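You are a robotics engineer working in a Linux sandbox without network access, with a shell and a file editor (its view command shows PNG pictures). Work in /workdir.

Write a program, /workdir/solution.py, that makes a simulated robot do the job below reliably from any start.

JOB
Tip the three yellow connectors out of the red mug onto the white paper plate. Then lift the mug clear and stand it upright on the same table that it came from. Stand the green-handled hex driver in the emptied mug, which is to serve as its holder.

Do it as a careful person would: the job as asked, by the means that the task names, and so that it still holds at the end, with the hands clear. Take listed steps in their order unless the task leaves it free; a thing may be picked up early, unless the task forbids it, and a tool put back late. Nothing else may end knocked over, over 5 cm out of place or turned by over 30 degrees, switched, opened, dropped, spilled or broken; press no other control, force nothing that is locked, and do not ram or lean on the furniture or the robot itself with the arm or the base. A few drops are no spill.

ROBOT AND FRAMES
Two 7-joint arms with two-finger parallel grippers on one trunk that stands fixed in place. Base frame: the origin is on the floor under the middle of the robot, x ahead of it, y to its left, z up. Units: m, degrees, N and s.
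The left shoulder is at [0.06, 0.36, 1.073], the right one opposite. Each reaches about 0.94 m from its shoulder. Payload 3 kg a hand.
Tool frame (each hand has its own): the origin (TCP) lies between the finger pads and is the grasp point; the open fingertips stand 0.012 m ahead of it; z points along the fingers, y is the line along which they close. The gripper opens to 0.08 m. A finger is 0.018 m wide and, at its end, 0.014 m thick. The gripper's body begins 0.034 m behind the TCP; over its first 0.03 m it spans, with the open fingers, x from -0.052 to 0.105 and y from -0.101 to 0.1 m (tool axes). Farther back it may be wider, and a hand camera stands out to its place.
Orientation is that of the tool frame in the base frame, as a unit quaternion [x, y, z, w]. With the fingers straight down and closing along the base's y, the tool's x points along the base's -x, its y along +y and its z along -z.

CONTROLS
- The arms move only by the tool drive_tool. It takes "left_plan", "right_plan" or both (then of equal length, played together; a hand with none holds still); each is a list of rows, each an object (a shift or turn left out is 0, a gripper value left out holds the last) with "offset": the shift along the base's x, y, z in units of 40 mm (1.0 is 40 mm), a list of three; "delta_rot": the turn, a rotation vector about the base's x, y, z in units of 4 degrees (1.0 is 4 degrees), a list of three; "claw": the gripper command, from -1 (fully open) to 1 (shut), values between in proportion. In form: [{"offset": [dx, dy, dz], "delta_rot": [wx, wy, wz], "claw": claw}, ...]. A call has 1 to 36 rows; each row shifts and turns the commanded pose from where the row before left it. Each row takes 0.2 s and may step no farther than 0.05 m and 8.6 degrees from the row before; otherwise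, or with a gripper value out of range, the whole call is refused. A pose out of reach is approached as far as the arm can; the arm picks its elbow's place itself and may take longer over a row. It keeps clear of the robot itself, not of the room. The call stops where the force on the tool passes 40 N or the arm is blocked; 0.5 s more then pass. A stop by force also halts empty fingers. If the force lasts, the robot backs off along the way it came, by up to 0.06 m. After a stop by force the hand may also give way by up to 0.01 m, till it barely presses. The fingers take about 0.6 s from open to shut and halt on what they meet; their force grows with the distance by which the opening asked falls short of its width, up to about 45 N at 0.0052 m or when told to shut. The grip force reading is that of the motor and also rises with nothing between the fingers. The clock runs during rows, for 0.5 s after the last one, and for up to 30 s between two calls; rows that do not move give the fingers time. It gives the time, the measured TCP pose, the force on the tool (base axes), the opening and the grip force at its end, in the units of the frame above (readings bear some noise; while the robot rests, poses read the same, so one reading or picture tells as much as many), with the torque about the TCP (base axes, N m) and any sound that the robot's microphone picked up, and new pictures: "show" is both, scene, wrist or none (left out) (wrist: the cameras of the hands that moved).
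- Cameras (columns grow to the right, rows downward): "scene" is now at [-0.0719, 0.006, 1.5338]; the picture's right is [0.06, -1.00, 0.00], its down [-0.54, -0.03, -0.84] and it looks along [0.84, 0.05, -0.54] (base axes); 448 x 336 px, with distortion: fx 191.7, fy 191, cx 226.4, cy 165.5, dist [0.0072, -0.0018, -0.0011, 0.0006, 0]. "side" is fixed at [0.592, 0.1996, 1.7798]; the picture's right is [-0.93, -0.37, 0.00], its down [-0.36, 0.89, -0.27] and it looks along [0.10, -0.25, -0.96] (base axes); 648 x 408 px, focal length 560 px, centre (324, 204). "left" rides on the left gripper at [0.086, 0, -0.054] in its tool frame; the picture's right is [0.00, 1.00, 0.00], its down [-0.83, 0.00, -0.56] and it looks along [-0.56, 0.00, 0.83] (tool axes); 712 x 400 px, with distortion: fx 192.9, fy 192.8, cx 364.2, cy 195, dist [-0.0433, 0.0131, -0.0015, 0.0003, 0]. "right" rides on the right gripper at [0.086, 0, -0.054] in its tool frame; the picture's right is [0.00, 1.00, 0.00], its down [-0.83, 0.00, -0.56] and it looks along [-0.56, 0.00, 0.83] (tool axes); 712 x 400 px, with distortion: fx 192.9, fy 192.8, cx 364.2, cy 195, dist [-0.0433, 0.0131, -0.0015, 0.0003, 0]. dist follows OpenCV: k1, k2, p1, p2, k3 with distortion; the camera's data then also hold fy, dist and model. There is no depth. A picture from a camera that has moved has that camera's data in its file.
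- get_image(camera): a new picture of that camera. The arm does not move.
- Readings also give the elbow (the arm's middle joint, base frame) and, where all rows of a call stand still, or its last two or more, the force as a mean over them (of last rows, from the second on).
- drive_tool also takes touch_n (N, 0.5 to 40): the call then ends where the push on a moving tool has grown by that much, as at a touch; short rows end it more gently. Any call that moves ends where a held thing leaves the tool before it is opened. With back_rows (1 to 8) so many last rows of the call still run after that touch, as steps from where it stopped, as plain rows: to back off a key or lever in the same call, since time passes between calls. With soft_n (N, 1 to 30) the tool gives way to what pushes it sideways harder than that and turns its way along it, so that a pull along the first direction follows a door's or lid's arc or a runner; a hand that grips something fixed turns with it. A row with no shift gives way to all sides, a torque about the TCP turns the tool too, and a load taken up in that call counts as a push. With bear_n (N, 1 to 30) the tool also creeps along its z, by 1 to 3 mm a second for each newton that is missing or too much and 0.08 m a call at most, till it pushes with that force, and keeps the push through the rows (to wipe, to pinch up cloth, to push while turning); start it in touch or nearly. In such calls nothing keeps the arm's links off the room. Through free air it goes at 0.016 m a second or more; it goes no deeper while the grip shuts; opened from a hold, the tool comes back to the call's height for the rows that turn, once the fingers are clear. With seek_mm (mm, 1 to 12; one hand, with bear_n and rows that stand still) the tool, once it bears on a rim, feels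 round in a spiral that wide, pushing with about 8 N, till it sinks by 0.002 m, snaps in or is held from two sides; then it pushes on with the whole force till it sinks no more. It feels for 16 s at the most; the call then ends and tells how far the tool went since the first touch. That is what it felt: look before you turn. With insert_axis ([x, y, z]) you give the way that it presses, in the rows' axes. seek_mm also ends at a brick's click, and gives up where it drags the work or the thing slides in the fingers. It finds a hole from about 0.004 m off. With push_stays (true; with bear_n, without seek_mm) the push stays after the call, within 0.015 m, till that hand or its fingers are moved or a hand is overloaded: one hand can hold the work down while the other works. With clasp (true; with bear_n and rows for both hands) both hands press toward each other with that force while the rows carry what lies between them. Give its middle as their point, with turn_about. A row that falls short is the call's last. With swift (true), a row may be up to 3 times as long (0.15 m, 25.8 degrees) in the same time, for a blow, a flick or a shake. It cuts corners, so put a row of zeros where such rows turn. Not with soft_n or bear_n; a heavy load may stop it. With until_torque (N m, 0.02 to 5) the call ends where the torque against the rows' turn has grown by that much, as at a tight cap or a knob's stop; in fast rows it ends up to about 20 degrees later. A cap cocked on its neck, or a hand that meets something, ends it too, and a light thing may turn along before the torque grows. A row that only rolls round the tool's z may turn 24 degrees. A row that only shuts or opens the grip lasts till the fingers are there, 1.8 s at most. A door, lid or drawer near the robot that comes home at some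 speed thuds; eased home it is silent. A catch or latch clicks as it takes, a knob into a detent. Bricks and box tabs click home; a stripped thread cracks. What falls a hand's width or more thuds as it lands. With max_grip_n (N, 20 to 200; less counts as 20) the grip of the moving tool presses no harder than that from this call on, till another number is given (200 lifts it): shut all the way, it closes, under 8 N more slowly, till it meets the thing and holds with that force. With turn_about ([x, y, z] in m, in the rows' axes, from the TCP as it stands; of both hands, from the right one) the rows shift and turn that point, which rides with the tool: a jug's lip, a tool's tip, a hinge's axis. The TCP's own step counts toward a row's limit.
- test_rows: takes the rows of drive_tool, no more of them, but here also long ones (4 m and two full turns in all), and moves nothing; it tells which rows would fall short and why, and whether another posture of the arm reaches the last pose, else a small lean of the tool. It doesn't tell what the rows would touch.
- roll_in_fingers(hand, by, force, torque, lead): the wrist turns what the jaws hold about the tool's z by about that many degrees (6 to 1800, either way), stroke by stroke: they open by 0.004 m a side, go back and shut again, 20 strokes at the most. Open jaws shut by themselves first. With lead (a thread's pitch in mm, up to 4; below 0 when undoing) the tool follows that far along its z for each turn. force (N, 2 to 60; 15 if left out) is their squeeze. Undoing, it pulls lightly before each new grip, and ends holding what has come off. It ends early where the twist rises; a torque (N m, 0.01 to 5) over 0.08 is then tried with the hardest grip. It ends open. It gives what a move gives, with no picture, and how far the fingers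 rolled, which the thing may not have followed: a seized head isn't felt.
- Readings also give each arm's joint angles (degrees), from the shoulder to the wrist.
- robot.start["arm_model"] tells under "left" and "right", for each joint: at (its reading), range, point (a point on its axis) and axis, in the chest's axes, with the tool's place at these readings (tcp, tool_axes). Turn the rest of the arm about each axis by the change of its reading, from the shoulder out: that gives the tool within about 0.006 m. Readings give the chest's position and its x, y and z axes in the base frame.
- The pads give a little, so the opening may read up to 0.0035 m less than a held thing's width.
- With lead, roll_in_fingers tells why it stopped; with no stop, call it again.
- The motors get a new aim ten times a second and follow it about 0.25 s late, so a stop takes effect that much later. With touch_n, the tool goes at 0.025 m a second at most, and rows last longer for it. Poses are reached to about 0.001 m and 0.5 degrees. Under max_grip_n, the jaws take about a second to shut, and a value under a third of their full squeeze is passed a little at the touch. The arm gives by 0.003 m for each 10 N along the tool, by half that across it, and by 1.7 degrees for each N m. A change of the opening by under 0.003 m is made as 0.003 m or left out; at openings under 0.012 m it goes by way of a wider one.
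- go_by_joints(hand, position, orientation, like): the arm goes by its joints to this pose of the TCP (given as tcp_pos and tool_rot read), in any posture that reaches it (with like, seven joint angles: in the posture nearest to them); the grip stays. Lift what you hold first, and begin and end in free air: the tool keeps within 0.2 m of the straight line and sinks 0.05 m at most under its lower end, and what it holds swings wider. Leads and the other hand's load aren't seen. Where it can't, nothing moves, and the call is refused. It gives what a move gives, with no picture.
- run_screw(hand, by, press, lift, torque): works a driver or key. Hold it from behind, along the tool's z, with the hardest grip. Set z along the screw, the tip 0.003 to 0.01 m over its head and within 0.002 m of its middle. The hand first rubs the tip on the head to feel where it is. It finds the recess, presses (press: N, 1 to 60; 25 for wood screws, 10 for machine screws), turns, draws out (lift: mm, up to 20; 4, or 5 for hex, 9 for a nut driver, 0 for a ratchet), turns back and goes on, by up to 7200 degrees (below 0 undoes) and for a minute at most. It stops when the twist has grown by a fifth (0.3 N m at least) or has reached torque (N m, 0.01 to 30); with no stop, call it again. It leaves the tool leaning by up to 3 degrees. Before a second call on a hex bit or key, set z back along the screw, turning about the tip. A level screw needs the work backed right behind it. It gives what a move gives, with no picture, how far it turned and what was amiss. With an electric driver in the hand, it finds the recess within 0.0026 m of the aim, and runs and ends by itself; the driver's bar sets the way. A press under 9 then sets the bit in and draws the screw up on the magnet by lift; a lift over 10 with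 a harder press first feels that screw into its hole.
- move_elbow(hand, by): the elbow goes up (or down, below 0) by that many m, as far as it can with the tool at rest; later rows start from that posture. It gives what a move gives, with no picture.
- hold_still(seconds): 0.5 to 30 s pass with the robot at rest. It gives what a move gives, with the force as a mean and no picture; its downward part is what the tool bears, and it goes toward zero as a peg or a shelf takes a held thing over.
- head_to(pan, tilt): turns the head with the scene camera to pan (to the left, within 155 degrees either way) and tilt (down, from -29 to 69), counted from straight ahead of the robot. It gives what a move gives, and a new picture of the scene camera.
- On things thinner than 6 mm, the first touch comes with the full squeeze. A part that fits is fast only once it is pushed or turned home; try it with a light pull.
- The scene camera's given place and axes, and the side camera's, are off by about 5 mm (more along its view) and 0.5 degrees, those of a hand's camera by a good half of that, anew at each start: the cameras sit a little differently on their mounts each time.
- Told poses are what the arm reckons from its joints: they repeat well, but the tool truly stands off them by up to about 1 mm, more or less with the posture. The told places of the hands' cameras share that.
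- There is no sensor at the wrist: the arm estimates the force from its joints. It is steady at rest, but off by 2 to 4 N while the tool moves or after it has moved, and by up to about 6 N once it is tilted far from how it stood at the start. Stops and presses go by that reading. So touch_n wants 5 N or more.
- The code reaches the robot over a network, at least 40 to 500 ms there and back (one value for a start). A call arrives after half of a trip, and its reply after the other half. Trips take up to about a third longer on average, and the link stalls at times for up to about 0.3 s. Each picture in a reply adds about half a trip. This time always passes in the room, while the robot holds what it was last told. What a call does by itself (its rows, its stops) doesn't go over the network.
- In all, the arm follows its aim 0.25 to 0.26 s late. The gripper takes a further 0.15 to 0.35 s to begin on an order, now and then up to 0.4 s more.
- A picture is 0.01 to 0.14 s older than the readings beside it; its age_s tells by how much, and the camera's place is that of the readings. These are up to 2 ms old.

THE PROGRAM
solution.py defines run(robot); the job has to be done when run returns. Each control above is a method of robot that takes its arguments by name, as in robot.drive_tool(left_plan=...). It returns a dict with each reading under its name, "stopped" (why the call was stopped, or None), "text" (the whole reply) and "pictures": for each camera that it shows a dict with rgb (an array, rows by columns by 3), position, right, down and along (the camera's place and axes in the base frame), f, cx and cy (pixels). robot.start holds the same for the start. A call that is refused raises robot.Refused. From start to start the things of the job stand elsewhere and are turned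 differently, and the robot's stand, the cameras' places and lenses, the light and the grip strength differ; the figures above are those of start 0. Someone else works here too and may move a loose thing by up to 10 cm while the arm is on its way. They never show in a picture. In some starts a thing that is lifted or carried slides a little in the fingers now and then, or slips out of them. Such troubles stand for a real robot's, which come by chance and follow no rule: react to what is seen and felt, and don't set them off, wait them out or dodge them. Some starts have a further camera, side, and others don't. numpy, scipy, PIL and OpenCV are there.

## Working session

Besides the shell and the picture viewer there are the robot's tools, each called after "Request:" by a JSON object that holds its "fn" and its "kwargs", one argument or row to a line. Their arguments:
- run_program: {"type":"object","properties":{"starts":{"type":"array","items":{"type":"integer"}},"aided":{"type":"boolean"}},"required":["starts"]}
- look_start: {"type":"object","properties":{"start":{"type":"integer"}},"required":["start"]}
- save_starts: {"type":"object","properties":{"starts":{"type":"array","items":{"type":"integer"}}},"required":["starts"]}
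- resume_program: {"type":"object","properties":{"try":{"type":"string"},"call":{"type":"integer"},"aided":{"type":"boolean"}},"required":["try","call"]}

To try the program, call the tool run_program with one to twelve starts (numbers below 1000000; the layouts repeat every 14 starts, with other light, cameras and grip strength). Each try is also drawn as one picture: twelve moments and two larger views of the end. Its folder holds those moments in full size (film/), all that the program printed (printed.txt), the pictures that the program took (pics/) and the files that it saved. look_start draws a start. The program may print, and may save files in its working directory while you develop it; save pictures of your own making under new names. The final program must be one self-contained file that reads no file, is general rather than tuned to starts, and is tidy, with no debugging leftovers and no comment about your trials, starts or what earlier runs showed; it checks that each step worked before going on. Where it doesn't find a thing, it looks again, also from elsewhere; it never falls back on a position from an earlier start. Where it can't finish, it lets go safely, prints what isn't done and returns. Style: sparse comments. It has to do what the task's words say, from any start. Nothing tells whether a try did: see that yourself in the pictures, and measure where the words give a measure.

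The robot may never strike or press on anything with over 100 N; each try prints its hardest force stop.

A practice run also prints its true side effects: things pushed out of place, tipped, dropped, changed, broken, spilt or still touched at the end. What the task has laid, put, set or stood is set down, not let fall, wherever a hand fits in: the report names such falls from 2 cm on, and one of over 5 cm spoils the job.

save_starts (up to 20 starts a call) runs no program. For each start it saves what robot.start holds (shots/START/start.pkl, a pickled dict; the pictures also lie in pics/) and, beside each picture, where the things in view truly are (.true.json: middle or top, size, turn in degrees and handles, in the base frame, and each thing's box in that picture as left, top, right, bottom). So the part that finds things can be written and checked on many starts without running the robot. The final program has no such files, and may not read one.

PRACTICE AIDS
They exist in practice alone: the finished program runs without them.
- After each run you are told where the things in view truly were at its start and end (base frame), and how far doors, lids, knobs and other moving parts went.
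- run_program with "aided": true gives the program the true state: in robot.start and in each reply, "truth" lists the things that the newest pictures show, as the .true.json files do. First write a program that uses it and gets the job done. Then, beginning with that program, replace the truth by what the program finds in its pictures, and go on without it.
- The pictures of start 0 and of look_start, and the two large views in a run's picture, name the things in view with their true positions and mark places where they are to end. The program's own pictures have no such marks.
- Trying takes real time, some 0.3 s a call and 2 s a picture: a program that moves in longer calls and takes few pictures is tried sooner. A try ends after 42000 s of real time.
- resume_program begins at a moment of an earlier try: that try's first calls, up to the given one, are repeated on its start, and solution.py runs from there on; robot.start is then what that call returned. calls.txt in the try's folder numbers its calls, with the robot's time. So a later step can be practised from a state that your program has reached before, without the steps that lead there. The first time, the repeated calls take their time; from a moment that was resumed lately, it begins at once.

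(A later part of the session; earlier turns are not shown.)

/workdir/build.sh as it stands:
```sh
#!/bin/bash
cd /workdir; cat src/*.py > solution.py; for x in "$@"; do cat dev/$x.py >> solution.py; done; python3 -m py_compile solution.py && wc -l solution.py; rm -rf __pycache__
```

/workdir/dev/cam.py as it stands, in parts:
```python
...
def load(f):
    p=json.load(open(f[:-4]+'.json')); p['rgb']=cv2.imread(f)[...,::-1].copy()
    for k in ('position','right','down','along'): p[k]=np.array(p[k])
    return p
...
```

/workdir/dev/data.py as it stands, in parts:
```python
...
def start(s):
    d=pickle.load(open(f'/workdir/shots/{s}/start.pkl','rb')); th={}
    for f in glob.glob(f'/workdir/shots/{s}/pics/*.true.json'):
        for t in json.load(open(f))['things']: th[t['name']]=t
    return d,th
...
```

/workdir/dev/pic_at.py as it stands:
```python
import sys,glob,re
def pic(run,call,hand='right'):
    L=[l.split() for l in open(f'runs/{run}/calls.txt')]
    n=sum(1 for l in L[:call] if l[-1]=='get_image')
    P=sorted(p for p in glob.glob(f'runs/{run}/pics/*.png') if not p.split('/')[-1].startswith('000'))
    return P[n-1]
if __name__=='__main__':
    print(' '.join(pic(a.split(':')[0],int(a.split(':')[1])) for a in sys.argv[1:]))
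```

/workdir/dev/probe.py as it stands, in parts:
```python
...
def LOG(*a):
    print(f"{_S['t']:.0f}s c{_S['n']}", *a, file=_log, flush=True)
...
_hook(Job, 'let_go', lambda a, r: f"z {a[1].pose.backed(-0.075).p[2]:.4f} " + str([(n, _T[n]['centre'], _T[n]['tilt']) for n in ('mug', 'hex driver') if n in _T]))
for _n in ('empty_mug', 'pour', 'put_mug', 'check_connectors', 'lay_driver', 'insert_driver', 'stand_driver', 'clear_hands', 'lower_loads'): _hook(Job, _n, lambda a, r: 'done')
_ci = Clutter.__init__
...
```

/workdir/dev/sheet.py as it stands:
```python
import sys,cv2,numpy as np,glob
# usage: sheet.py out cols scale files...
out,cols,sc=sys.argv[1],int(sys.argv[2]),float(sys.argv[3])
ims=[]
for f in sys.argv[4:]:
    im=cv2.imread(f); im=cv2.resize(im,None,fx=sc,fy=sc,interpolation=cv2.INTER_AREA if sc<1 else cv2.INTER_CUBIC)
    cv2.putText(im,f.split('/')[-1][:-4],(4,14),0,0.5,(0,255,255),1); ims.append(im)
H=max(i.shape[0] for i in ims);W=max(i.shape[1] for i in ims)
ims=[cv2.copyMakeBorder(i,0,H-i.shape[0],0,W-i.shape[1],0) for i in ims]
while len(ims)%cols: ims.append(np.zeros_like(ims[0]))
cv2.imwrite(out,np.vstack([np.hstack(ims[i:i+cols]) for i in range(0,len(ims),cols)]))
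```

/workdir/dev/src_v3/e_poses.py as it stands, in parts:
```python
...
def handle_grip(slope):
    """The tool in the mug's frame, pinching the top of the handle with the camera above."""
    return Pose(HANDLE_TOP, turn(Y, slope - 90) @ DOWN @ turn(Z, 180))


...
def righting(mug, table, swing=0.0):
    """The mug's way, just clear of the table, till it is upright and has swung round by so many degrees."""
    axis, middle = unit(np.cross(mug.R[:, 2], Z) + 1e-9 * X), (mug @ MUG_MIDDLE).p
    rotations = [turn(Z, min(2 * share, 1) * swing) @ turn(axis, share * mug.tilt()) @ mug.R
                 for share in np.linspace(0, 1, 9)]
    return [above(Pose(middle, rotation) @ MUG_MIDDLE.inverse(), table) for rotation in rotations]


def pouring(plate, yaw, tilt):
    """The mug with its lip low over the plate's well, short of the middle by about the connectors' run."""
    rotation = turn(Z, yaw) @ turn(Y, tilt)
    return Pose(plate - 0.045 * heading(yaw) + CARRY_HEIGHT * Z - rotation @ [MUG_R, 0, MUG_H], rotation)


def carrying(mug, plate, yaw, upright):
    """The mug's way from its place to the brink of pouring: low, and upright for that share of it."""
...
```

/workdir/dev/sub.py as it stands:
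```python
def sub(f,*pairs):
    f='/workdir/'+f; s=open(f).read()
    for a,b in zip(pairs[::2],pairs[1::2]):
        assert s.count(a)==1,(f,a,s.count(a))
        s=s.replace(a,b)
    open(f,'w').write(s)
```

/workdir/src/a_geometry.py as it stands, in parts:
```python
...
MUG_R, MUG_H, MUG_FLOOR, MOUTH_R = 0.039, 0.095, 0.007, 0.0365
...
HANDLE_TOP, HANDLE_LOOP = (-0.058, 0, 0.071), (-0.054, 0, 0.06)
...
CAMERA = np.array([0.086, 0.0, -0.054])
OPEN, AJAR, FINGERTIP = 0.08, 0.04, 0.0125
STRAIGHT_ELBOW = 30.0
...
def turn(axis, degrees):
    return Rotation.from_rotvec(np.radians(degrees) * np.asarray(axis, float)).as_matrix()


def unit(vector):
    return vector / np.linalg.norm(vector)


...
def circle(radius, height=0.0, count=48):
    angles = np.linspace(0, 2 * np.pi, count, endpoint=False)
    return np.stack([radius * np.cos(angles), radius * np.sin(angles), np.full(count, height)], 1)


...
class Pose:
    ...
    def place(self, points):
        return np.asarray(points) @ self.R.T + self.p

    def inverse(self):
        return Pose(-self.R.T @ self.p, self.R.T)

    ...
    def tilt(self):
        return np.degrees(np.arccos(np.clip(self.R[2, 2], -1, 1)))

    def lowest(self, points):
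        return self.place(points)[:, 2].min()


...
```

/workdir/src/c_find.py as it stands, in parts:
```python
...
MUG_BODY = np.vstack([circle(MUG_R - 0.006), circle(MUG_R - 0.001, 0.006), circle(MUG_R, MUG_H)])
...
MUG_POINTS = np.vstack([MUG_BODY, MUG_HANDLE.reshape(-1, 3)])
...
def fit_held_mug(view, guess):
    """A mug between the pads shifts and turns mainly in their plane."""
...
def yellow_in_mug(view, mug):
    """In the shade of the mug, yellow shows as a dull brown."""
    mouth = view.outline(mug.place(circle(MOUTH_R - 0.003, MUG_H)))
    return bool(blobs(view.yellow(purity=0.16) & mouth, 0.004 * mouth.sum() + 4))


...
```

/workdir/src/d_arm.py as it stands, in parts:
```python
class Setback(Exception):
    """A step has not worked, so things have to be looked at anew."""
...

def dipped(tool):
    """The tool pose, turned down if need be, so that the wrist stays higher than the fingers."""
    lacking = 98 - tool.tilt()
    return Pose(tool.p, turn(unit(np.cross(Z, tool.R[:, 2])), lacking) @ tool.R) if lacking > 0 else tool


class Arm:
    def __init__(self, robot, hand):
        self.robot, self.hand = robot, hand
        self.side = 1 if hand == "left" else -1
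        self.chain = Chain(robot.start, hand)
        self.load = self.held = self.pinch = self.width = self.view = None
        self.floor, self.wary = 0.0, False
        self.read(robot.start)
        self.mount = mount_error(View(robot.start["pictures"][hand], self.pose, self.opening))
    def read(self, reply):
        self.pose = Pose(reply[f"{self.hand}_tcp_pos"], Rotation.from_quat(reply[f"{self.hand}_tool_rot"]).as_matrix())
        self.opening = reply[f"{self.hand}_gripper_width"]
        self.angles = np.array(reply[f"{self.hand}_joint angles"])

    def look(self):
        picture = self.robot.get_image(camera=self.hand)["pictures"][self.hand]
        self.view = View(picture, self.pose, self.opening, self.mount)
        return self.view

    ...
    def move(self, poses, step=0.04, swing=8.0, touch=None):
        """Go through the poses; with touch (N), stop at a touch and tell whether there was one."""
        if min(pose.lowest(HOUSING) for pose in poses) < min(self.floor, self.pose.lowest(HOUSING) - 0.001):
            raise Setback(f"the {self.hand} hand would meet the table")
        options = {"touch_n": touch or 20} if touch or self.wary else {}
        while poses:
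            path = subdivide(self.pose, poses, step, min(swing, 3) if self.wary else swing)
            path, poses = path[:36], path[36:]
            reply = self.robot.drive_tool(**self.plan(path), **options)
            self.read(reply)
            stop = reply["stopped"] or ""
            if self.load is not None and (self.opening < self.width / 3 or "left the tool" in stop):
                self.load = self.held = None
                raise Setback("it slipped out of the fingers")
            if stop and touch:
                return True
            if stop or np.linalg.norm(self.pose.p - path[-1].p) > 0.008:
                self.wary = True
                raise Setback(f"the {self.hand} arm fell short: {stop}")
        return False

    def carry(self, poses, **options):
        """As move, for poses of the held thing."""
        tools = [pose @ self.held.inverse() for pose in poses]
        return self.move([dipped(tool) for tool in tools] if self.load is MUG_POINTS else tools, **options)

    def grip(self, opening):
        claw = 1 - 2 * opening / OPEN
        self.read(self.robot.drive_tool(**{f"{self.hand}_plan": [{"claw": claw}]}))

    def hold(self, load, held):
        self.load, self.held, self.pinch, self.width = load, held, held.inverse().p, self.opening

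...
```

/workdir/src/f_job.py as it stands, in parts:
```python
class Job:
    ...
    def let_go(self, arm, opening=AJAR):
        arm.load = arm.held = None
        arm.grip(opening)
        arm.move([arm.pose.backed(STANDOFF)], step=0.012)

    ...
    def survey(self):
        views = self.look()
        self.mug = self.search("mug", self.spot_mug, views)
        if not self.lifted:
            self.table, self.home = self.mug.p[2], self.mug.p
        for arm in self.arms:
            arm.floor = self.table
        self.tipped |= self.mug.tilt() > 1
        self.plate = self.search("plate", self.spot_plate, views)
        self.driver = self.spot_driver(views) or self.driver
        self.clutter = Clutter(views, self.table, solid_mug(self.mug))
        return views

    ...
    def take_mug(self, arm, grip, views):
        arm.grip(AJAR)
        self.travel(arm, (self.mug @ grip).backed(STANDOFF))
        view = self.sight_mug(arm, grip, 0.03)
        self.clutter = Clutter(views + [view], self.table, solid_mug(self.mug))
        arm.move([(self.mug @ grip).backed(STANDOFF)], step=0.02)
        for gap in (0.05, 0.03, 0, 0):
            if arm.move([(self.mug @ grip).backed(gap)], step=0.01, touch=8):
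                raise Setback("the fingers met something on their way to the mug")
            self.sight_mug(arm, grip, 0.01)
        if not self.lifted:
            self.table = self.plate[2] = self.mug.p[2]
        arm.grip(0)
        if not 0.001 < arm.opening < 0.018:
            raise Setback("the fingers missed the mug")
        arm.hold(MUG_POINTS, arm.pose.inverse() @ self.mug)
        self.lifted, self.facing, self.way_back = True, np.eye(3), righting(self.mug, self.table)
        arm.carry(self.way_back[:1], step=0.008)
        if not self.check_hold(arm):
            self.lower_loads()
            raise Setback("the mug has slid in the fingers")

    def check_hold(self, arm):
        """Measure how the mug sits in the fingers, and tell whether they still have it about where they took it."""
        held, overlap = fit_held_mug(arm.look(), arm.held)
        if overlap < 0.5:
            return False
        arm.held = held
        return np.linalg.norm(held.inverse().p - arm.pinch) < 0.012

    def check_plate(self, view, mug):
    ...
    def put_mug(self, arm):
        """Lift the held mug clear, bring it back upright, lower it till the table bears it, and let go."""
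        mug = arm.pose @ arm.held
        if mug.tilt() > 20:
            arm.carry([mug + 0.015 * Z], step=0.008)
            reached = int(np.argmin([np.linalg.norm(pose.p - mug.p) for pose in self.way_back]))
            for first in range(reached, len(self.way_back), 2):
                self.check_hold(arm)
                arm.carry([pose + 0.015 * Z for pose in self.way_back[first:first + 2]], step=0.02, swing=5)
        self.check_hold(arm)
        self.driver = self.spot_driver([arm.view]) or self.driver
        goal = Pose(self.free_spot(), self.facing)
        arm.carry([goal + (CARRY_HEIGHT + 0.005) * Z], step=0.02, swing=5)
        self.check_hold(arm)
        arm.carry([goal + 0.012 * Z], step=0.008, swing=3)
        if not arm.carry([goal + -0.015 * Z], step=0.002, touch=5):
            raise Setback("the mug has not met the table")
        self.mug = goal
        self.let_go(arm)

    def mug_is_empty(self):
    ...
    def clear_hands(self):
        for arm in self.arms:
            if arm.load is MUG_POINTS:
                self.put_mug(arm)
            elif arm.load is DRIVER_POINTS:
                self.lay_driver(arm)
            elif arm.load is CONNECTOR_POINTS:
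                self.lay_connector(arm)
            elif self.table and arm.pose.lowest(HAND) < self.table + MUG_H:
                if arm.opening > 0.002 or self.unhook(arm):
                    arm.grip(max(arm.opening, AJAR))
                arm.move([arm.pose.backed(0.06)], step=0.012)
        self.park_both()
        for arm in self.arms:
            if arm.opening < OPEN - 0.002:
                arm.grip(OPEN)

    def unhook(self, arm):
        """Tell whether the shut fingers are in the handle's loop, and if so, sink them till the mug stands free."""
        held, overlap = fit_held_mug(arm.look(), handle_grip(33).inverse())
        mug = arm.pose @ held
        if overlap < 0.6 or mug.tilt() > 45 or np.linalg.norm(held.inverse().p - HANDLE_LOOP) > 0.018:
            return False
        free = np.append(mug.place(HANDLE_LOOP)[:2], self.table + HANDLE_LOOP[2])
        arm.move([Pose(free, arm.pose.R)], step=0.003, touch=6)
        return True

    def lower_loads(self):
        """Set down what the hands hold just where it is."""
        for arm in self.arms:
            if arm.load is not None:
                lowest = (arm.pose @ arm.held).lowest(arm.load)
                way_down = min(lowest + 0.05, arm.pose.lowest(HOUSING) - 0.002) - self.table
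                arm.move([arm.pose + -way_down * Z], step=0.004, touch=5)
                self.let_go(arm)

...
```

```bash
cd /workdir && python3 - <<'E'
import sys,re; sys.path.insert(0,'dev')
from sub import sub
s=open('src/d_arm.py').read()
a=s.index('def dipped'); b=s.index('class Arm')
s=s[:a]+'''def bearing_mug(mug, held):
    """The tool pose that brings a held mug as near to a pose as it can with the wrist above the fingers."""
    tool = mug @ held.inverse()
    if tool.tilt() < 98:
        tool = Pose(tool.p, turn(unit(np.cross(Z, tool.R[:, 2])), 98 - tool.tilt()) @ tool.R)
    return tool + max(mug.lowest(MUG_POINTS) - (tool @ held).lowest(MUG_POINTS), 0) * Z


'''+s[b:]
open('src/d_arm.py','w').write(s)
sub('src/d_arm.py','''        tools = [pose @ self.held.inverse() for pose in poses]
        return self.move([dipped(tool) for tool in tools] if self.load is MUG_POINTS else tools, **options)
''','''        return self.move([bearing_mug(pose, self.held) if self.load is MUG_POINTS else pose @ self.held.inverse()
                          for pose in poses], **options)

    def shift(self, places, **options):
        """As move, for places of the TCP, without turning."""
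        return self.move([Pose(place, self.pose.R) for place in places], **options)
''','(self.opening < self.width / 3 or','(self.opening < (self.width - SHUT) / 3 or')
sub('src/a_geometry.py','OPEN, AJAR, FINGERTIP = 0.08, 0.04, 0.0125','OPEN, AJAR, SHUT, FINGERTIP = 0.08, 0.04, 0.001, 0.0125')
sub('src/e_poses.py','''def pouring(''','''def settling(mug, table):
    """A leaning mug's way down onto the edge of its foot, and about that edge till it stands."""
    axis = unit(np.cross(mug.R[:, 2], Z) + 1e-9 * X)
    edge = min(mug.place(circle(MUG_R - 0.003)), key=lambda point: point[2])
    return [Pose(np.append(edge[:2], table), turn(axis, share * mug.tilt())) @ (mug + -edge)
            for share in np.linspace(0, 1, 5)]


def pouring(''')
s=open('src/f_job.py').read()
a=s.index('    def unhook'); b=s.index('    def lower_loads')
s=s[:a]+s[b:]
open('src/f_job.py','w').write(s)
sub('src/f_job.py','''        arm.grip(0)
        if not 0.001 < arm.opening < 0.018:
            raise Setback("the fingers missed the mug")
        arm.hold(MUG_POINTS, arm.pose.inverse() @ self.mug)
        self.lifted, self.facing, self.way_back = True, np.eye(3), righting(self.mug, self.table)
''','''        self.lifted, self.facing, self.way_back = True, np.eye(3), righting(self.mug, self.table)
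        arm.grip(0)
        if not SHUT < arm.opening < 0.018:
            raise Setback("the fingers missed the mug")
        arm.hold(MUG_POINTS, arm.pose.inverse() @ self.mug)
''',
'''        if overlap < 0.5:
            return False
        arm.held = held
        return np.linalg.norm(held.inverse().p - arm.pinch) < 0.012
''','''        if overlap < 0.55:
            return False
        arm.held = held
        return np.linalg.norm(held.inverse().p - arm.pinch) < 0.012

    def check_hook(self, arm):
        """A mug that has left the pinch may still hang by its handle on the shut fingers."""
        held, overlap = fit_held_mug(arm.look(), Pose(HANDLE_LOOP, handle_grip(33).R).inverse())
        if overlap > 0.6 and np.linalg.norm(held.inverse().p - HANDLE_LOOP) < 0.024:
            arm.hold(MUG_POINTS, held)
            if (arm.pose @ held).p[2] < self.table + 0.008:
                self.set_mug_down(arm)
''',
'''            self.check_hold(arm)
            if tilt > 115 and not yellow_in_mug(arm.view, arm.pose @ arm.held):
                return
''','''            self.check_hold(arm)
            mug = arm.pose @ arm.held
            swung_back = mug.tilt() < tilt - 18
            if (tilt > 115 or swung_back) and not yellow_in_mug(arm.view, mug):
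                return
            if swung_back:
                break
''',
'''        """Lift the held mug clear, bring it back upright, lower it till the table bears it, and let go."""''',
'''        """Lift the held mug clear, bring it back upright and stand it on a free spot."""''',
'''        if not arm.carry([goal + -0.015 * Z], step=0.002, touch=5):
            raise Setback("the mug has not met the table")
        self.mug = goal
        self.let_go(arm)
''','''        self.set_mug_down(arm)

    def set_mug_down(self, arm):
        """Lower the mug till the table bears it, with hooked fingers free in the handle's loop, and let go."""
        mug, grasp = arm.pose @ arm.held, arm.held.inverse().p
        way = settling(mug, self.table)
        if mug.tilt() > 8:
            arm.shift([pose.place(grasp) for pose in way], step=0.004, touch=15)
        if arm.width <= SHUT:
            arm.shift([way[-1].place(HANDLE_LOOP)], step=0.003, touch=8)
        elif not arm.shift([way[-1].place(grasp) - 0.015 * Z], step=0.002, touch=5):
            raise Setback("the mug has not met the table")
        self.mug = way[-1]
        self.let_go(arm)
''',
'''        for arm in self.arms:
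            if arm.load is MUG_POINTS:''','''        for arm in self.arms:
            if arm.load is None and arm.opening <= SHUT:
                self.check_hook(arm)
            if arm.load is MUG_POINTS:''',
'''                if arm.opening > 0.002 or self.unhook(arm):''','''                if arm.opening > SHUT:''')
sub('dev/probe.py',"'clear_hands', 'lower_loads')","'clear_hands', 'lower_loads', 'check_hook', 'set_mug_down')")
E
cat > dev/hook.py <<'E'

# dev: shut the fingers in the loop on the first grip, carry on to a tilt, then report a slip
_tm, _pour, _state = Job.take_mug, Job.pour, {'n': 0}
def _take(s, arm, grip, views):
    _state['n'] += 1
    if _state['n'] > 1: return _tm(s, arm, grip, views)
    _state['stop'] = STOPS[int(s.robot.start['left_tcp_pos'][0] * 1e4) % len(STOPS)]
    low = Pose((-0.055, 0, 0.063), grip.R)
    try: _tm(s, arm, low, views)
    except Setback as e:
        LOG('HOOK', e, arm.opening, 'stop at', _state['stop'])
        if _state['stop'] is None: raise
        arm.hold(MUG_POINTS, arm.pose.inverse() @ s.mug)
        way = carrying(s.mug, s.plate, -90, 0.5)
        s.way_back = way[4:][::-1]
        arm.carry(([p + 0.015 * Z for p in way] + [pouring(s.plate, -90, 112) + 0.01 * Z])[:_state['stop']], step=0.01, swing=3)
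        arm.load = arm.held = None
        raise Setback('emulated hook')
STOPS = [None, 1, 4, 7, 9, 10]
Job.take_mug = _take
Job.check_connectors = Job.stand_driver = lambda s: None
E
./build.sh probe hook; python3 - <<'E'
import pickle
for s in range(0,34):
    d=pickle.load(open(f'/workdir/shots/{s}/start.pkl','rb')); print(s,int(d['left_tcp_pos'][0]*1e4)%6,end='; ')
E
```

```text
1396 solution.py
0 2; 1 3; 2 5; 3 3; 4 2; 5 0; 6 3; 7 2; 8 5; 9 1; 10 1; 11 5; 12 5; 13 1; 14 3; 15 0; 16 5; 17 0; 18 0; 19 1; 20 2; 21 0; 22 0; 23 1; 24 1; 25 3; 26 2; 27 3; 28 3; 29 4; 30 1; 31 2; 32 1; 33 0; 
```

Request:
{"fn": "run_program", "kwargs": {
  "starts": [5,9,0,1,29,2]
}}

```text
start 5: the program ran to its end; ended at 112 s after 76 calls; force stops 0; side effects: none; picture: runs/032_start5/film.png
truly, at the start (base frame, m): mug middle [0.642, -0.03, 0.787], turned 180.0 degrees; paper plate middle [0.669, -0.229, 0.749], turned 95.0 degrees; power connector middle [0.646, -0.038, 0.751], turned 0.0 degrees; power connector middle [0.674, -0.038, 0.751], turned 0.0 degrees; power connector middle [0.66, -0.015, 0.751], turned 0.0 degrees; second window-side table top top [0.925, 0.313, 0.74], turned -88.0 degrees; hex driver middle [0.621, 0.374, 0.748], turned -4.0 degrees
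truly, at the end (base frame, m): mug middle [0.641, -0.028, 0.787], turned -180.0 degrees; paper plate middle [0.669, -0.229, 0.749], turned 95.0 degrees; power connector middle [0.639, -0.246, 0.749], turned 57.0 degrees; power connector middle [0.673, -0.208, 0.749], turned 160.0 degrees; power connector middle [0.686, -0.259, 0.749], turned 43.0 degrees; second window-side table top top [0.925, 0.313, 0.74], turned -88.0 degrees; hex driver middle [0.621, 0.374, 0.748], turned -4.0 degrees; slim can middle [0.782, 0.466, 0.807], turned 55.0 degrees; slim can middle [0.876, 0.541, 0.807], turned 13.0 degrees
Setback: the fingers missed the mug

start 9: the program ran to its end; ended at 316 s after 200 calls; force stops 0; side effects: tea mug tipped; connector on the floor; connector on the floor; connector on the floor; picture: runs/032_start9/film.png
truly, at the start (base frame, m): mug middle [0.642, 0.07, 0.787], turned 180.0 degrees; paper plate middle [0.662, -0.206, 0.749], turned 4.0 degrees; power connector middle [0.646, 0.062, 0.751], turned 0.0 degrees; power connector middle [0.674, 0.062, 0.751], turned 0.0 degrees; power connector middle [0.66, 0.085, 0.751], turned 0.0 degrees; second window-side table top top [0.925, 0.413, 0.74], turned -88.0 degrees; hex driver middle [0.79, 0.397, 0.748], turned 42.0 degrees
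truly, at the end (base frame, m): mug middle [0.388, 0.255, 0.031], turned 12.0 degrees; paper plate middle [0.662, -0.206, 0.749], turned 4.0 degrees; power connector middle [1.124, -0.361, 0.004], turned -155.0 degrees; power connector middle [0.414, 0.044, 0.004], turned 140.0 degrees; power connector middle [0.328, 0.463, 0.008], turned -73.0 degrees; second window-side table top top [0.925, 0.413, 0.74], turned -88.0 degrees; hex driver middle [0.79, 0.397, 0.748], turned 42.0 degrees; slim can middle [0.782, 0.566, 0.807], turned 55.0 degrees
Setback: emulated hook
Setback: the mug is not to be seen
Setback: the mug is not to be seen
Setback: the mug is not to be seen
Setback: the mug is not to be seen
Setback: the mug is not to be seen
Setback: the mug is not to be seen
Setback: the mug is not to be seen
Not done: emptying the mug and standing it down, and standing the driver in it.

start 0: the program ran to its end; ended at 401 s after 200 calls; force stops 0; side effects: tea mug tipped; connector on the floor; connector on the floor; connector on the floor; picture: runs/032_start0/film.png
truly, at the start (base frame, m): mug middle [0.692, 0.07, 0.787], turned 180.0 degrees; paper plate middle [0.712, -0.14, 0.749], turned -76.0 degrees; power connector middle [0.696, 0.062, 0.751], turned 0.0 degrees; power connector middle [0.724, 0.062, 0.751], turned 0.0 degrees; power connector middle [0.71, 0.085, 0.751], turned 0.0 degrees; second window-side table top top [0.975, 0.413, 0.74], turned -88.0 degrees; hex driver middle [0.811, 0.21, 0.748], turned -59.0 degrees
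truly, at the end (base frame, m): mug middle [0.529, 0.14, 0.031], turned 40.0 degrees; paper plate middle [0.712, -0.14, 0.749], turned -76.0 degrees; power connector middle [0.914, -0.097, 0.004], turned 85.0 degrees; power connector middle [0.949, 0.309, 0.004], turned 94.0 degrees; power connector middle [0.843, 0.096, 0.004], turned -127.0 degrees; second window-side table top top [0.975, 0.413, 0.74], turned -88.0 degrees; hex driver middle [0.811, 0.21, 0.748], turned -59.0 degrees; slim can middle [0.832, 0.566, 0.807], turned 55.0 degrees
Setback: emulated hook
Setback: the mug is not to be seen
Setback: the mug is not to be seen
Setback: the mug is not to be seen
Setback: the mug is not to be seen
Setback: the mug is not to be seen
Setback: the mug is not to be seen
Setback: the mug is not to be seen
Not done: emptying the mug and standing it down, and standing the driver in it.

start 1: the program ran to its end; ended at 262 s after 201 calls; force stops 0; side effects: tea mug tipped; connector on the floor; connector on the floor; connector on the floor; picture: runs/032_start1/film.png
truly, at the start (base frame, m): mug middle [0.642, -0.03, 0.787], turned 180.0 degrees; paper plate middle [0.735, -0.366, 0.749], turned 95.0 degrees; power connector middle [0.646, -0.038, 0.751], turned 0.0 degrees; power connector middle [0.674, -0.038, 0.751], turned 0.0 degrees; power connector middle [0.66, -0.015, 0.751], turned 0.0 degrees; second window-side table top top [0.925, 0.313, 0.74], turned -88.0 degrees; hex driver middle [0.762, 0.095, 0.748], turned 143.0 degrees
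truly, at the end (base frame, m): mug middle [0.263, -0.104, 0.031], turned -168.0 degrees; paper plate middle [0.735, -0.366, 0.749], turned 95.0 degrees; power connector middle [0.348, -0.039, 0.004], turned 145.0 degrees; power connector middle [0.207, 0.082, 0.004], turned 84.0 degrees; power connector middle [0.334, 0.011, 0.004], turned 6.0 degrees; second window-side table top top [0.925, 0.313, 0.74], turned -88.0 degrees; hex driver middle [0.762, 0.095, 0.748], turned 143.0 degrees; slim can middle [0.782, 0.466, 0.807], turned 55.0 degrees; slim can middle [0.876, 0.541, 0.807], turned 13.0 degrees
Setback: emulated hook
Setback: the mug is not to be seen
Setback: the mug is not to be seen
Setback: the mug is not to be seen
Setback: the mug is not to be seen
Setback: the mug is not to be seen
Setback: the mug is not to be seen
Setback: the mug is not to be seen
Not done: emptying the mug and standing it down, and standing the driver in it.

start 29: the program ran to its end; ended at 337 s after 205 calls; force stops 0; side effects: tea mug tipped; connector on the floor; connector on the floor; connector on the floor; tea mug was dropped, not set down; picture: runs/032_start29/film.png
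truly, at the start (base frame, m): mug middle [0.642, -0.03, 0.787], turned 180.0 degrees; paper plate middle [0.735, -0.366, 0.749], turned 95.0 degrees; power connector middle [0.646, -0.038, 0.751], turned 0.0 degrees; power connector middle [0.674, -0.038, 0.751], turned 0.0 degrees; power connector middle [0.66, -0.015, 0.751], turned 0.0 degrees; second window-side table top top [0.925, 0.313, 0.74], turned -88.0 degrees; hex driver middle [0.762, 0.095, 0.748], turned 143.0 degrees
truly, at the end (base frame, m): mug middle [1.052, -0.402, 0.031], turned -150.0 degrees; paper plate middle [0.735, -0.366, 0.749], turned 95.0 degrees; power connector middle [0.882, -0.591, 0.004], turned -20.0 degrees; power connector middle [0.947, -0.55, 0.004], turned -92.0 degrees; power connector middle [0.643, -0.293, 0.004], turned -50.0 degrees; second window-side table top top [0.925, 0.313, 0.74], turned -88.0 degrees; hex driver middle [0.762, 0.095, 0.748], turned 143.0 degrees; slim can middle [0.782, 0.466, 0.807], turned 55.0 degrees; slim can middle [0.876, 0.541, 0.807], turned 13.0 degrees
Setback: emulated hook
Setback: the mug is not to be seen
Setback: the mug is not to be seen
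Setback: the mug is not to be seen
Setback: the mug is not to be seen
Setback: the mug is not to be seen
Setback: the mug is not to be seen
Setback: the mug is not to be seen
Not done: emptying the mug and standing it down, and standing the driver in it.

start 2: the program ran to its end; ended at 348 s after 127 calls; force stops 0; side effects: tea mug tipped; picture: runs/032_start2/film.png
truly, at the start (base frame, m): mug middle [0.642, 0.02, 0.787], turned 180.0 degrees; paper plate middle [0.676, -0.209, 0.749], turned 0.0 degrees; power connector middle [0.646, 0.012, 0.751], turned 0.0 degrees; power connector middle [0.674, 0.012, 0.751], turned 0.0 degrees; power connector middle [0.66, 0.035, 0.751], turned 0.0 degrees; second window-side table top top [0.925, 0.363, 0.74], turned -88.0 degrees; hex driver middle [0.818, 0.191, 0.748], turned 125.0 degrees
truly, at the end (base frame, m): mug middle [0.671, 0.031, 0.796], turned 120.0 degrees; paper plate middle [0.676, -0.209, 0.749], turned 0.0 degrees; power connector middle [0.664, 0.024, 0.749], turned -169.0 degrees; power connector middle [0.645, 0.005, 0.754], turned -66.0 degrees; power connector middle [0.64, 0.027, 0.755], turned 115.0 degrees; second window-side table top top [0.925, 0.363, 0.74], turned -88.0 degrees; hex driver middle [0.818, 0.191, 0.748], turned 125.0 degrees; slim can middle [0.782, 0.516, 0.807], turned 55.0 degrees
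Setback: emulated hook
Setback: the right arm fell short: 
Setback: the right arm fell short: 
Setback: the right arm fell short: 
Setback: the right arm fell short: 
Setback: no arm can get at the mug
Setback: the right arm fell short: 
Setback: the right arm fell short: 
Setback: the right arm fell short: 
Setback: the right arm fell short: 
Setback: no arm can get at the mug
Setback: the right arm fell short: 
Setback: the right arm fell short: 
Setback: the mug is not where it was
Setback: the mug is not where it was
Setback: the mug is not where it was
Setback: the mug is not where it was
Setback: the mug is not where it was
Not done: emptying the mug and standing it down, and standing the driver in it.
```

```bash
cd /workdir && for s in 9 0 1 29 2; do echo == $s; grep -A14 HOOK runs/032_start$s/log.txt | cut -c1-150; done
```

```text
== 9
20s c17 HOOK the fingers missed the mug 0.0 stop at 1
22s c18 empty_mug SETBACK emulated hook
22s c19 fit_held_mug ov 0.85 tcp in mug [-60, -3, 64] [603, 71, 759] yaw -5 tilt 44 
22s c19 check_hook done 
23s c21 fit_held_mug ov 0.90 tcp in mug [-56, -12, 64] [593, 71, 777] yaw -19 tilt 50 
26s c23 fit_held_mug ov 0.96 tcp in mug [-54, -9, 60] [583, -1, 805] yaw -58 tilt 64 
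26s c23 spot_driver None 
26s c23 free_spot [0, 0, 0] 
29s c25 fit_held_mug ov 0.95 tcp in mug [-54, -10, 60] [576, 55, 806] yaw -13 tilt 65 
37s c27   STOP stopped in row 30 (right hand): the force on the tool changed by as much as was asked; the commanded
43s c30 let_go z 0.8006 [] 
43s c30 set_mug_down done 
43s c30 put_mug done 
50s c32 clear_hands done (1.1)
50s c34 refit_mug ov 0.00 [570, 57, 740] yaw 23 tilt 0 
== 0
22s c17 HOOK the fingers missed the mug 0.0 stop at 4
26s c18 empty_mug SETBACK emulated hook
26s c19 fit_held_mug ov 0.81 tcp in mug [-54, -6, 65] [660, 38, 762] yaw -37 tilt 40 
26s c19 check_hook done 
28s c21 fit_held_mug ov 0.93 tcp in mug [-56, -8, 61] [630, 48, 786] yaw -54 tilt 66 
31s c23 fit_held_mug ov 0.97 tcp in mug [-57, 4, 61] [643, 56, 812] yaw -59 tilt 67 
31s c23 spot_driver None 
31s c23 free_spot [0, 0, 1] 
35s c25 fit_held_mug ov 0.94 tcp in mug [-55, -7, 60] [629, 53, 802] yaw -11 tilt 64 
44s c27   STOP stopped in row 29 (right hand): the force on the tool changed by as much as was asked; the commanded
45s c28   STOP stopped in row 4 (right hand): the force on the tool changed by as much as was asked; the commanded 
49s c30 let_go z 0.8245 [] 
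49s c30 set_mug_down done 
49s c30 put_mug done 
57s c32 clear_hands done (1.2)
== 1
20s c17 HOOK the fingers missed the mug 0.0 stop at 7
29s c19 empty_mug SETBACK emulated hook
29s c20 fit_held_mug ov 0.92 tcp in mug [-62, -1, 58] [699, -197, 820] yaw -65 tilt 77 
29s c20 check_hook done 
30s c22 fit_held_mug ov 0.91 tcp in mug [-62, -1, 57] [698, -197, 835] yaw -65 tilt 78 
34s c24 fit_held_mug ov 0.94 tcp in mug [-56, 2, 61] [642, -122, 774] yaw -45 tilt 61 
34s c24 spot_driver None 
34s c24 free_spot [0, 0, 1] 
37s c26 fit_held_mug ov 0.95 tcp in mug [-56, 3, 60] [574, -29, 808] yaw 1 tilt 64 
50s c31 let_go z 0.8002 [] 
50s c31 set_mug_down done 
50s c31 put_mug done 
58s c33 clear_hands done (1.1)
58s c35 refit_mug ov 0.00 [568, -36, 740] yaw -11 tilt 0 
58s c35 search_mug ov 0.00 [275, -102, 740] yaw 0 tilt 0 
== 29
26s c17 HOOK the fingers missed the mug 0.0 stop at 9
39s c19 empty_mug SETBACK emulated hook
39s c20 fit_held_mug ov 0.65 tcp in mug [-58, -1, 52] [735, -250, 819] yaw -72 tilt 82 (1.4)
39s c20 check_hook done (1.5)
42s c22 fit_held_mug ov 0.74 tcp in mug [-56, 1, 51] [730, -257, 832] yaw -89 tilt 78 
46s c24 fit_held_mug ov 0.67 tcp in mug [-57, -1, 55] [722, -220, 820] yaw -78 tilt 75 
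50s c26 fit_held_mug ov 0.83 tcp in mug [-60, -1, 63] [678, -170, 785] yaw -60 tilt 52 
54s c28 fit_held_mug ov 0.94 tcp in mug [-55, 0, 61] [645, -127, 770] yaw -50 tilt 56 
54s c28 spot_driver None 
54s c28 free_spot [-10, 0, -4] 
58s c30 fit_held_mug ov 0.93 tcp in mug [-55, 0, 60] [565, -37, 807] yaw -7 tilt 64 
69s c33   STOP stopped in row 2 (right hand): the force on the tool changed by as much as was asked; the commanded 
73s c35 let_go z 0.8021 [] 
73s c35 set_mug_down done 
73s c35 put_mug done (2.6)
== 2
22s c17 HOOK the fingers missed the mug 0.0 stop at 10
36s c19 empty_mug SETBACK emulated hook
36s c20 fit_held_mug ov 0.70 tcp in mug [-57, -1, 52] [675, -132, 815] yaw -90 tilt 79 
36s c20 check_hook done 
39s c22 fit_held_mug ov 0.73 tcp in mug [-56, -2, 52] [677, -132, 830] yaw -94 tilt 79 
42s c24 fit_held_mug ov 0.72 tcp in mug [-56, 0, 55] [642, -46, 818] yaw -71 tilt 75 (1.4)
48s c26 fit_held_mug ov 0.90 tcp in mug [-57, -10, 49] [633, -37, 766] yaw -61 tilt 44 
48s c26 spot_driver [839, 165, 749] yaw 126 tilt -0 
48s c26 free_spot [0, 0, 1] 
52s c28 fit_held_mug ov 0.96 tcp in mug [-58, 3, 58] [593, -8, 765] yaw -28 tilt 50 
58s c30   STOP stopped in row 9 (right hand): the force on the tool changed by as much as was asked; the commanded 
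59s c31   STOP stopped in row 4 (right hand): the force on the tool changed by as much as was asked; the commanded 
63s c33 let_go z 0.8361 [] 
63s c33 set_mug_down done 
63s c33 put_mug done (2.6)
```

```bash
cd /workdir && python3 - <<'E'
import sys,re; sys.path.insert(0,'dev')
from sub import sub
s=open('src/d_arm.py').read()
a=s.index('def bearing_mug'); b=s.index('class Arm')
s=s[:a]+'''def bearing_mug(mug, held):
    """The tool pose for a held mug's pose; where the wrist would dip too low, for that of its lowest edge alone."""
    tool = mug @ held.inverse()
    if tool.tilt() < 98:
        tool = Pose(tool.p, turn(unit(np.cross(Z, tool.R[:, 2])), 98 - tool.tilt()) @ tool.R)
    edge = MUG_BODY[(tool @ held).place(MUG_BODY)[:, 2].argmin()]
    return tool + (mug.place(edge) - (tool @ held).place(edge))


'''+s[b:]
open('src/d_arm.py','w').write(s)
sub('dev/hook.py',"Job.check_connectors = Job.stand_driver = lambda s: None","""Job.check_connectors = Job.stand_driver = lambda s: None
_smd = Job.set_mug_down
def _down(s, arm):
    _smd(s, arm); arm.look()
Job.set_mug_down = _down
_att = Job.attempt
Job.attempt = lambda s, step, tries, remedy=None: _att(s, step, min(tries, 2), remedy)""")
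E
./build.sh probe hook
```

```text
1403 solution.py
```

Request:
{"fn": "run_program", "kwargs": {
  "starts": [9,0,1,29,2]
}}

```text
start 9: the program ran to its end; ended at 79 s after 57 calls; force stops 0; side effects: tea mug tipped; connector on the floor; connector on the floor; connector on the floor; tea mug was dropped, not set down; picture: runs/033_start9/film.png
truly, at the start (base frame, m): mug middle [0.642, 0.07, 0.787], turned 180.0 degrees; paper plate middle [0.662, -0.206, 0.749], turned 4.0 degrees; power connector middle [0.646, 0.062, 0.751], turned 0.0 degrees; power connector middle [0.674, 0.062, 0.751], turned 0.0 degrees; power connector middle [0.66, 0.085, 0.751], turned 0.0 degrees; second window-side table top top [0.925, 0.413, 0.74], turned -88.0 degrees; hex driver middle [0.79, 0.397, 0.748], turned 42.0 degrees
truly, at the end (base frame, m): mug middle [-0.296, -0.997, 0.031], turned -166.0 degrees; paper plate middle [0.662, -0.206, 0.749], turned 4.0 degrees; power connector middle [0.548, -0.582, 0.008], turned -166.0 degrees; power connector middle [-0.012, -0.95, 0.008], turned 150.0 degrees; power connector middle [0.259, -0.842, 0.008], turned 147.0 degrees; second window-side table top top [0.925, 0.413, 0.74], turned -88.0 degrees; hex driver middle [0.79, 0.397, 0.748], turned 42.0 degrees; slim can middle [0.782, 0.566, 0.807], turned 55.0 degrees
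Setback: emulated hook
Setback: the mug is not to be seen
Not done: emptying the mug and standing it down, and standing the driver in it.

start 0: the program ran to its end; ended at 92 s after 46 calls; force stops 0; side effects: tea mug tipped; tea mug is still touched; picture: runs/033_start0/film.png
truly, at the start (base frame, m): mug middle [0.692, 0.07, 0.787], turned 180.0 degrees; paper plate middle [0.712, -0.14, 0.749], turned -76.0 degrees; power connector middle [0.696, 0.062, 0.751], turned 0.0 degrees; power connector middle [0.724, 0.062, 0.751], turned 0.0 degrees; power connector middle [0.71, 0.085, 0.751], turned 0.0 degrees; second window-side table top top [0.975, 0.413, 0.74], turned -88.0 degrees; hex driver middle [0.811, 0.21, 0.748], turned -59.0 degrees
truly, at the end (base frame, m): mug middle [0.611, -0.264, 1.029], turned 50.0 degrees; paper plate middle [0.712, -0.14, 0.749], turned -76.0 degrees; power connector middle [0.641, -0.25, 0.999], turned 165.0 degrees; power connector middle [0.64, -0.253, 0.983], turned 165.0 degrees; power connector middle [0.645, -0.269, 0.989], turned -97.0 degrees; second window-side table top top [0.975, 0.413, 0.74], turned -88.0 degrees; hex driver middle [0.811, 0.21, 0.748], turned -59.0 degrees; slim can middle [0.832, 0.566, 0.807], turned 55.0 degrees
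Setback: emulated hook
Setback: the right hand would meet the table
Setback: the right arm fell short: 
Setback: the right arm fell short: 
Setback: the right arm fell short: 
Setback: the right arm fell short: 
Setback: the right arm fell short: 
Not done: emptying the mug and standing it down, and standing the driver in it.

start 1: the program ran to its end; ended at 127 s after 86 calls; force stops 0; side effects: none; picture: runs/033_start1/film.png
truly, at the start (base frame, m): mug middle [0.642, -0.03, 0.787], turned 180.0 degrees; paper plate middle [0.735, -0.366, 0.749], turned 95.0 degrees; power connector middle [0.646, -0.038, 0.751], turned 0.0 degrees; power connector middle [0.674, -0.038, 0.751], turned 0.0 degrees; power connector middle [0.66, -0.015, 0.751], turned 0.0 degrees; second window-side table top top [0.925, 0.313, 0.74], turned -88.0 degrees; hex driver middle [0.762, 0.095, 0.748], turned 143.0 degrees
truly, at the end (base frame, m): mug middle [0.639, -0.028, 0.787], turned -179.0 degrees; paper plate middle [0.735, -0.366, 0.749], turned 95.0 degrees; power connector middle [0.724, -0.387, 0.749], turned 112.0 degrees; power connector middle [0.745, -0.427, 0.749], turned -7.0 degrees; power connector middle [0.729, -0.368, 0.749], turned 81.0 degrees; second window-side table top top [0.925, 0.313, 0.74], turned -88.0 degrees; hex driver middle [0.762, 0.095, 0.748], turned 143.0 degrees; slim can middle [0.782, 0.466, 0.807], turned 55.0 degrees; slim can middle [0.876, 0.541, 0.807], turned 13.0 degrees
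Setback: emulated hook

start 29: the program ran to its end; ended at 205 s after 118 calls; force stops 0; side effects: none; picture: runs/033_start29/film.png
truly, at the start (base frame, m): mug middle [0.642, -0.03, 0.787], turned 180.0 degrees; paper plate middle [0.735, -0.366, 0.749], turned 95.0 degrees; power connector middle [0.646, -0.038, 0.751], turned 0.0 degrees; power connector middle [0.674, -0.038, 0.751], turned 0.0 degrees; power connector middle [0.66, -0.015, 0.751], turned 0.0 degrees; second window-side table top top [0.925, 0.313, 0.74], turned -88.0 degrees; hex driver middle [0.762, 0.095, 0.748], turned 143.0 degrees
truly, at the end (base frame, m): mug middle [0.638, -0.028, 0.787], turned -176.0 degrees; paper plate middle [0.735, -0.366, 0.749], turned 95.0 degrees; power connector middle [0.71, -0.411, 0.749], turned 101.0 degrees; power connector middle [0.735, -0.362, 0.749], turned 116.0 degrees; power connector middle [0.706, -0.374, 0.749], turned 97.0 degrees; second window-side table top top [0.925, 0.313, 0.74], turned -88.0 degrees; hex driver middle [0.762, 0.095, 0.748], turned 143.0 degrees; slim can middle [0.782, 0.466, 0.807], turned 55.0 degrees; slim can middle [0.876, 0.541, 0.807], turned 13.0 degrees
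Setback: emulated hook

start 2: the program ran to its end; ended at 116 s after 60 calls; force stops 0; side effects: tea mug tipped; tea mug was dropped, not set down; picture: runs/033_start2/film.png
truly, at the start (base frame, m): mug middle [0.642, 0.02, 0.787], turned 180.0 degrees; paper plate middle [0.676, -0.209, 0.749], turned 0.0 degrees; power connector middle [0.646, 0.012, 0.751], turned 0.0 degrees; power connector middle [0.674, 0.012, 0.751], turned 0.0 degrees; power connector middle [0.66, 0.035, 0.751], turned 0.0 degrees; second window-side table top top [0.925, 0.363, 0.74], turned -88.0 degrees; hex driver middle [0.818, 0.191, 0.748], turned 125.0 degrees
truly, at the end (base frame, m): mug middle [0.378, -0.477, 0.031], turned -26.0 degrees; paper plate middle [0.676, -0.209, 0.749], turned 0.0 degrees; power connector middle [0.357, -0.506, 0.015], turned -26.0 degrees; power connector middle [0.372, -0.456, 0.01], turned -56.0 degrees; power connector middle [0.34, -0.498, 0.017], turned -26.0 degrees; second window-side table top top [0.925, 0.363, 0.74], turned -88.0 degrees; hex driver middle [0.818, 0.191, 0.748], turned 125.0 degrees; slim can middle [0.782, 0.516, 0.807], turned 55.0 degrees
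Setback: emulated hook
Setback: the mug is not to be seen
Not done: emptying the mug and standing it down, and standing the driver in it.
```

```bash
cd /workdir; for s in 9 0 2 1; do echo == $s; grep -A22 HOOK runs/033_start$s/log.txt | cut -c1-130 | grep -v "spot_driver\|free_spot"; done
```

```text
== 9
21s c17 HOOK the fingers missed the mug 0.0 stop at 1
22s c18 empty_mug SETBACK emulated hook
22s c19 fit_held_mug ov 0.88 tcp in mug [-57, 1, 62] [598, 72, 763] yaw 0 tilt 47 
22s c19 check_hook done 
24s c21 fit_held_mug ov 0.81 tcp in mug [-63, 0, 67] [595, 72, 770] yaw 0 tilt 49 
27s c23 fit_held_mug ov 0.98 tcp in mug [-56, 0, 61] [620, -3, 808] yaw -41 tilt 64 
30s c25 fit_held_mug ov 0.95 tcp in mug [-55, -1, 59] [675, 70, 813] yaw 2 tilt 64 
37s c27   STOP stopped in row 28 (right hand): the force on the tool changed by as much as was asked; the commanded
38s c28   STOP stopped in row 4 (right hand): the force on the tool changed by as much as was asked; the commanded 
42s c30 let_go z 0.8314 [] 
42s c30 set_mug_down done 
42s c31 put_mug done 
50s c33 clear_hands done (1.2)
50s c35 refit_mug ov 0.00 [660, 70, 739] yaw 10 tilt 0 
50s c35 spot_mug None 
54s c39 refit_mug ov 0.00 [666, 66, 739] yaw -7 tilt 0 
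54s c39 spot_mug None 
57s c43 refit_mug ov 0.00 [655, 69, 739] yaw -7 tilt 0 
57s c43 spot_mug None 
62s c47 refit_mug ov 0.00 [665, 78, 739] yaw 11 tilt 0 
62s c47 spot_mug None 
== 0
22s c17 HOOK the fingers missed the mug 0.0 stop at 4
26s c18 empty_mug SETBACK emulated hook
26s c19 fit_held_mug ov 0.85 tcp in mug [-51, -10, 64] [653, 47, 766] yaw -39 tilt 46 
26s c19 check_hook done 
28s c21 fit_held_mug ov 0.91 tcp in mug [-57, -14, 65] [643, 50, 777] yaw -48 tilt 56 
32s c23 fit_held_mug ov 0.90 tcp in mug [-47, 4, 65] [637, 14, 830] yaw -83 tilt 79 
34s c25 fit_held_mug ov 0.97 tcp in mug [-57, 23, 56] [752, 71, 803] yaw -27 tilt 72 
42s c26 set_mug_down SETBACK the right hand would meet the table
42s c26 put_mug SETBACK the right hand would meet the table
42s c26 clear_hands SETBACK the right hand would meet the table
42s c27 put_mug SETBACK the right arm fell short: 
42s c27 clear_hands SETBACK the right arm fell short: 
44s c28   STOP stopped in row 5 (right hand): the force on the tool changed by as much as was asked; the commanded 
49s c30 let_go z 0.8205 [] 
49s c30 lower_loads done 
56s c33 clear_hands SETBACK the right arm fell short: 
62s c36 clear_hands SETBACK the right arm fell short: 
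62s c38 refit_mug ov 0.31 [696, 4, 740] yaw 33 tilt 0 
62s c38 search_mug ov 0.26 [642, -2, 740] yaw 85 tilt 0 
62s c38 search_fallen_mug ov 0.54 [573, -16, 779] yaw 90 tilt 90 (2.0)
62s c38 spot_mug None (2.9)
== 2
23s c17 HOOK the fingers missed the mug 0.0 stop at 10
37s c19 empty_mug SETBACK emulated hook
37s c20 fit_held_mug ov 0.74 tcp in mug [-56, -1, 48] [674, -131, 820] yaw -84 tilt 84 
37s c20 check_hook done (1.0)
39s c22 fit_held_mug ov 0.76 tcp in mug [-55, 1, 49] [673, -131, 834] yaw -76 tilt 83 
43s c24 fit_held_mug ov 0.73 tcp in mug [-56, 0, 56] [645, -46, 814] yaw -77 tilt 73 (1.9)
49s c26 fit_held_mug ov 0.93 tcp in mug [-59, -1, 46] [620, -20, 768] yaw -51 tilt 62 
53s c28 fit_held_mug ov 0.94 tcp in mug [-55, -4, 59] [609, 22, 790] yaw 6 tilt 66 
62s c30   STOP stopped in row 30 (right hand): the force on the tool changed by as much as was asked; the commanded
64s c31   STOP stopped in row 4 (right hand): the force on the tool changed by as much as was asked; the commanded 
68s c33 let_go z 0.8270 [] 
68s c33 set_mug_down done 
68s c34 put_mug done (3.5)
76s c36 clear_hands done (4.5)
76s c38 refit_mug ov 0.00 [669, 22, 741] yaw -3 tilt 0 
76s c38 search_mug ov 0.06 [694, -323, 741] yaw -97 tilt 0 
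76s c38 search_fallen_mug ov 0.33 [780, -328, 780] yaw -157 tilt 90 (2.7)
76s c38 spot_mug None (3.3)
83s c42 refit_mug ov 0.00 [656, 17, 741] yaw 0 tilt 0 
83s c42 search_mug ov 0.00 [320, -425, 741] yaw -19 tilt 0 
83s c42 search_fallen_mug ov 0.00 [244, -499, 780] yaw -88 tilt 90 (1.1)
== 1
21s c17 HOOK the fingers missed the mug 0.0 stop at 7
30s c19 empty_mug SETBACK emulated hook
30s c20 fit_held_mug ov 0.92 tcp in mug [-62, 0, 56] [700, -197, 821] yaw -64 tilt 77 
30s c20 check_hook done 
31s c22 fit_held_mug ov 0.91 tcp in mug [-62, -1, 58] [700, -196, 835] yaw -68 tilt 78 
35s c24 fit_held_mug ov 0.94 tcp in mug [-56, 0, 60] [643, -127, 775] yaw -48 tilt 62 
38s c26 fit_held_mug ov 0.96 tcp in mug [-56, 1, 60] [673, -31, 812] yaw -2 tilt 63 
46s c28   STOP stopped in row 31 (right hand): the force on the tool changed by as much as was asked; the commanded
47s c29   STOP stopped in row 3 (right hand): the force on the tool changed by as much as was asked; the commanded 
51s c31 let_go z 0.8256 [] 
51s c31 set_mug_down done 
51s c32 put_mug done 
58s c34 clear_hands done (1.2)
58s c36 refit_mug ov 0.86 [631, -30, 741] yaw -8 tilt 0 
58s c36 spot_mug [631, -30, 741] yaw -8 tilt 0 
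58s c36 find_plate [733, -364, 741] score 0.62 
58s c37 plan_pour ('right', 'p [-58, 0, 71] z [ 0.84  0.   -0.54] x [0.54 0.   0.84]', (array([0., 0., 0.]), -90, 0.5)) 
66s c40 refit_mug ov 0.84 [634, -30, 737] yaw -7 tilt 0 
68s c43 refit_mug ov 0.81 [634, -30, 737] yaw -7 tilt 0 
70s c45 refit_mug ov 0.84 [633, -29, 741] yaw -7 tilt 0 
```

```bash
cd /workdir && ls runs/033_start9/film runs/033_start2/film | tr '\n' ' '; python3 dev/sheet.py view/a.png 3 0.7 $(python3 dev/pic_at.py 033_start9:25 033_start9:31 033_start2:28 033_start2:34 033_start1:26 033_start1:32 033_start0:19 033_start0:23 033_start0:25)
```

```text
runs/033_start2/film: 00_0s.png 01_12s.png 02_17s.png 03_31s.png 04_43s.png 05_56s.png 06_62s.png 07_74s.png 08_87s.png 09_99s.png 10_106s.png 11_116s.png  runs/033_start9/film: 00_0s.png 01_6s.png 02_12s.png 03_24s.png 04_30s.png 05_37s.png 06_48s.png 07_53s.png 08_60s.png 09_70s.png 10_76s.png 11_79s.png 
```

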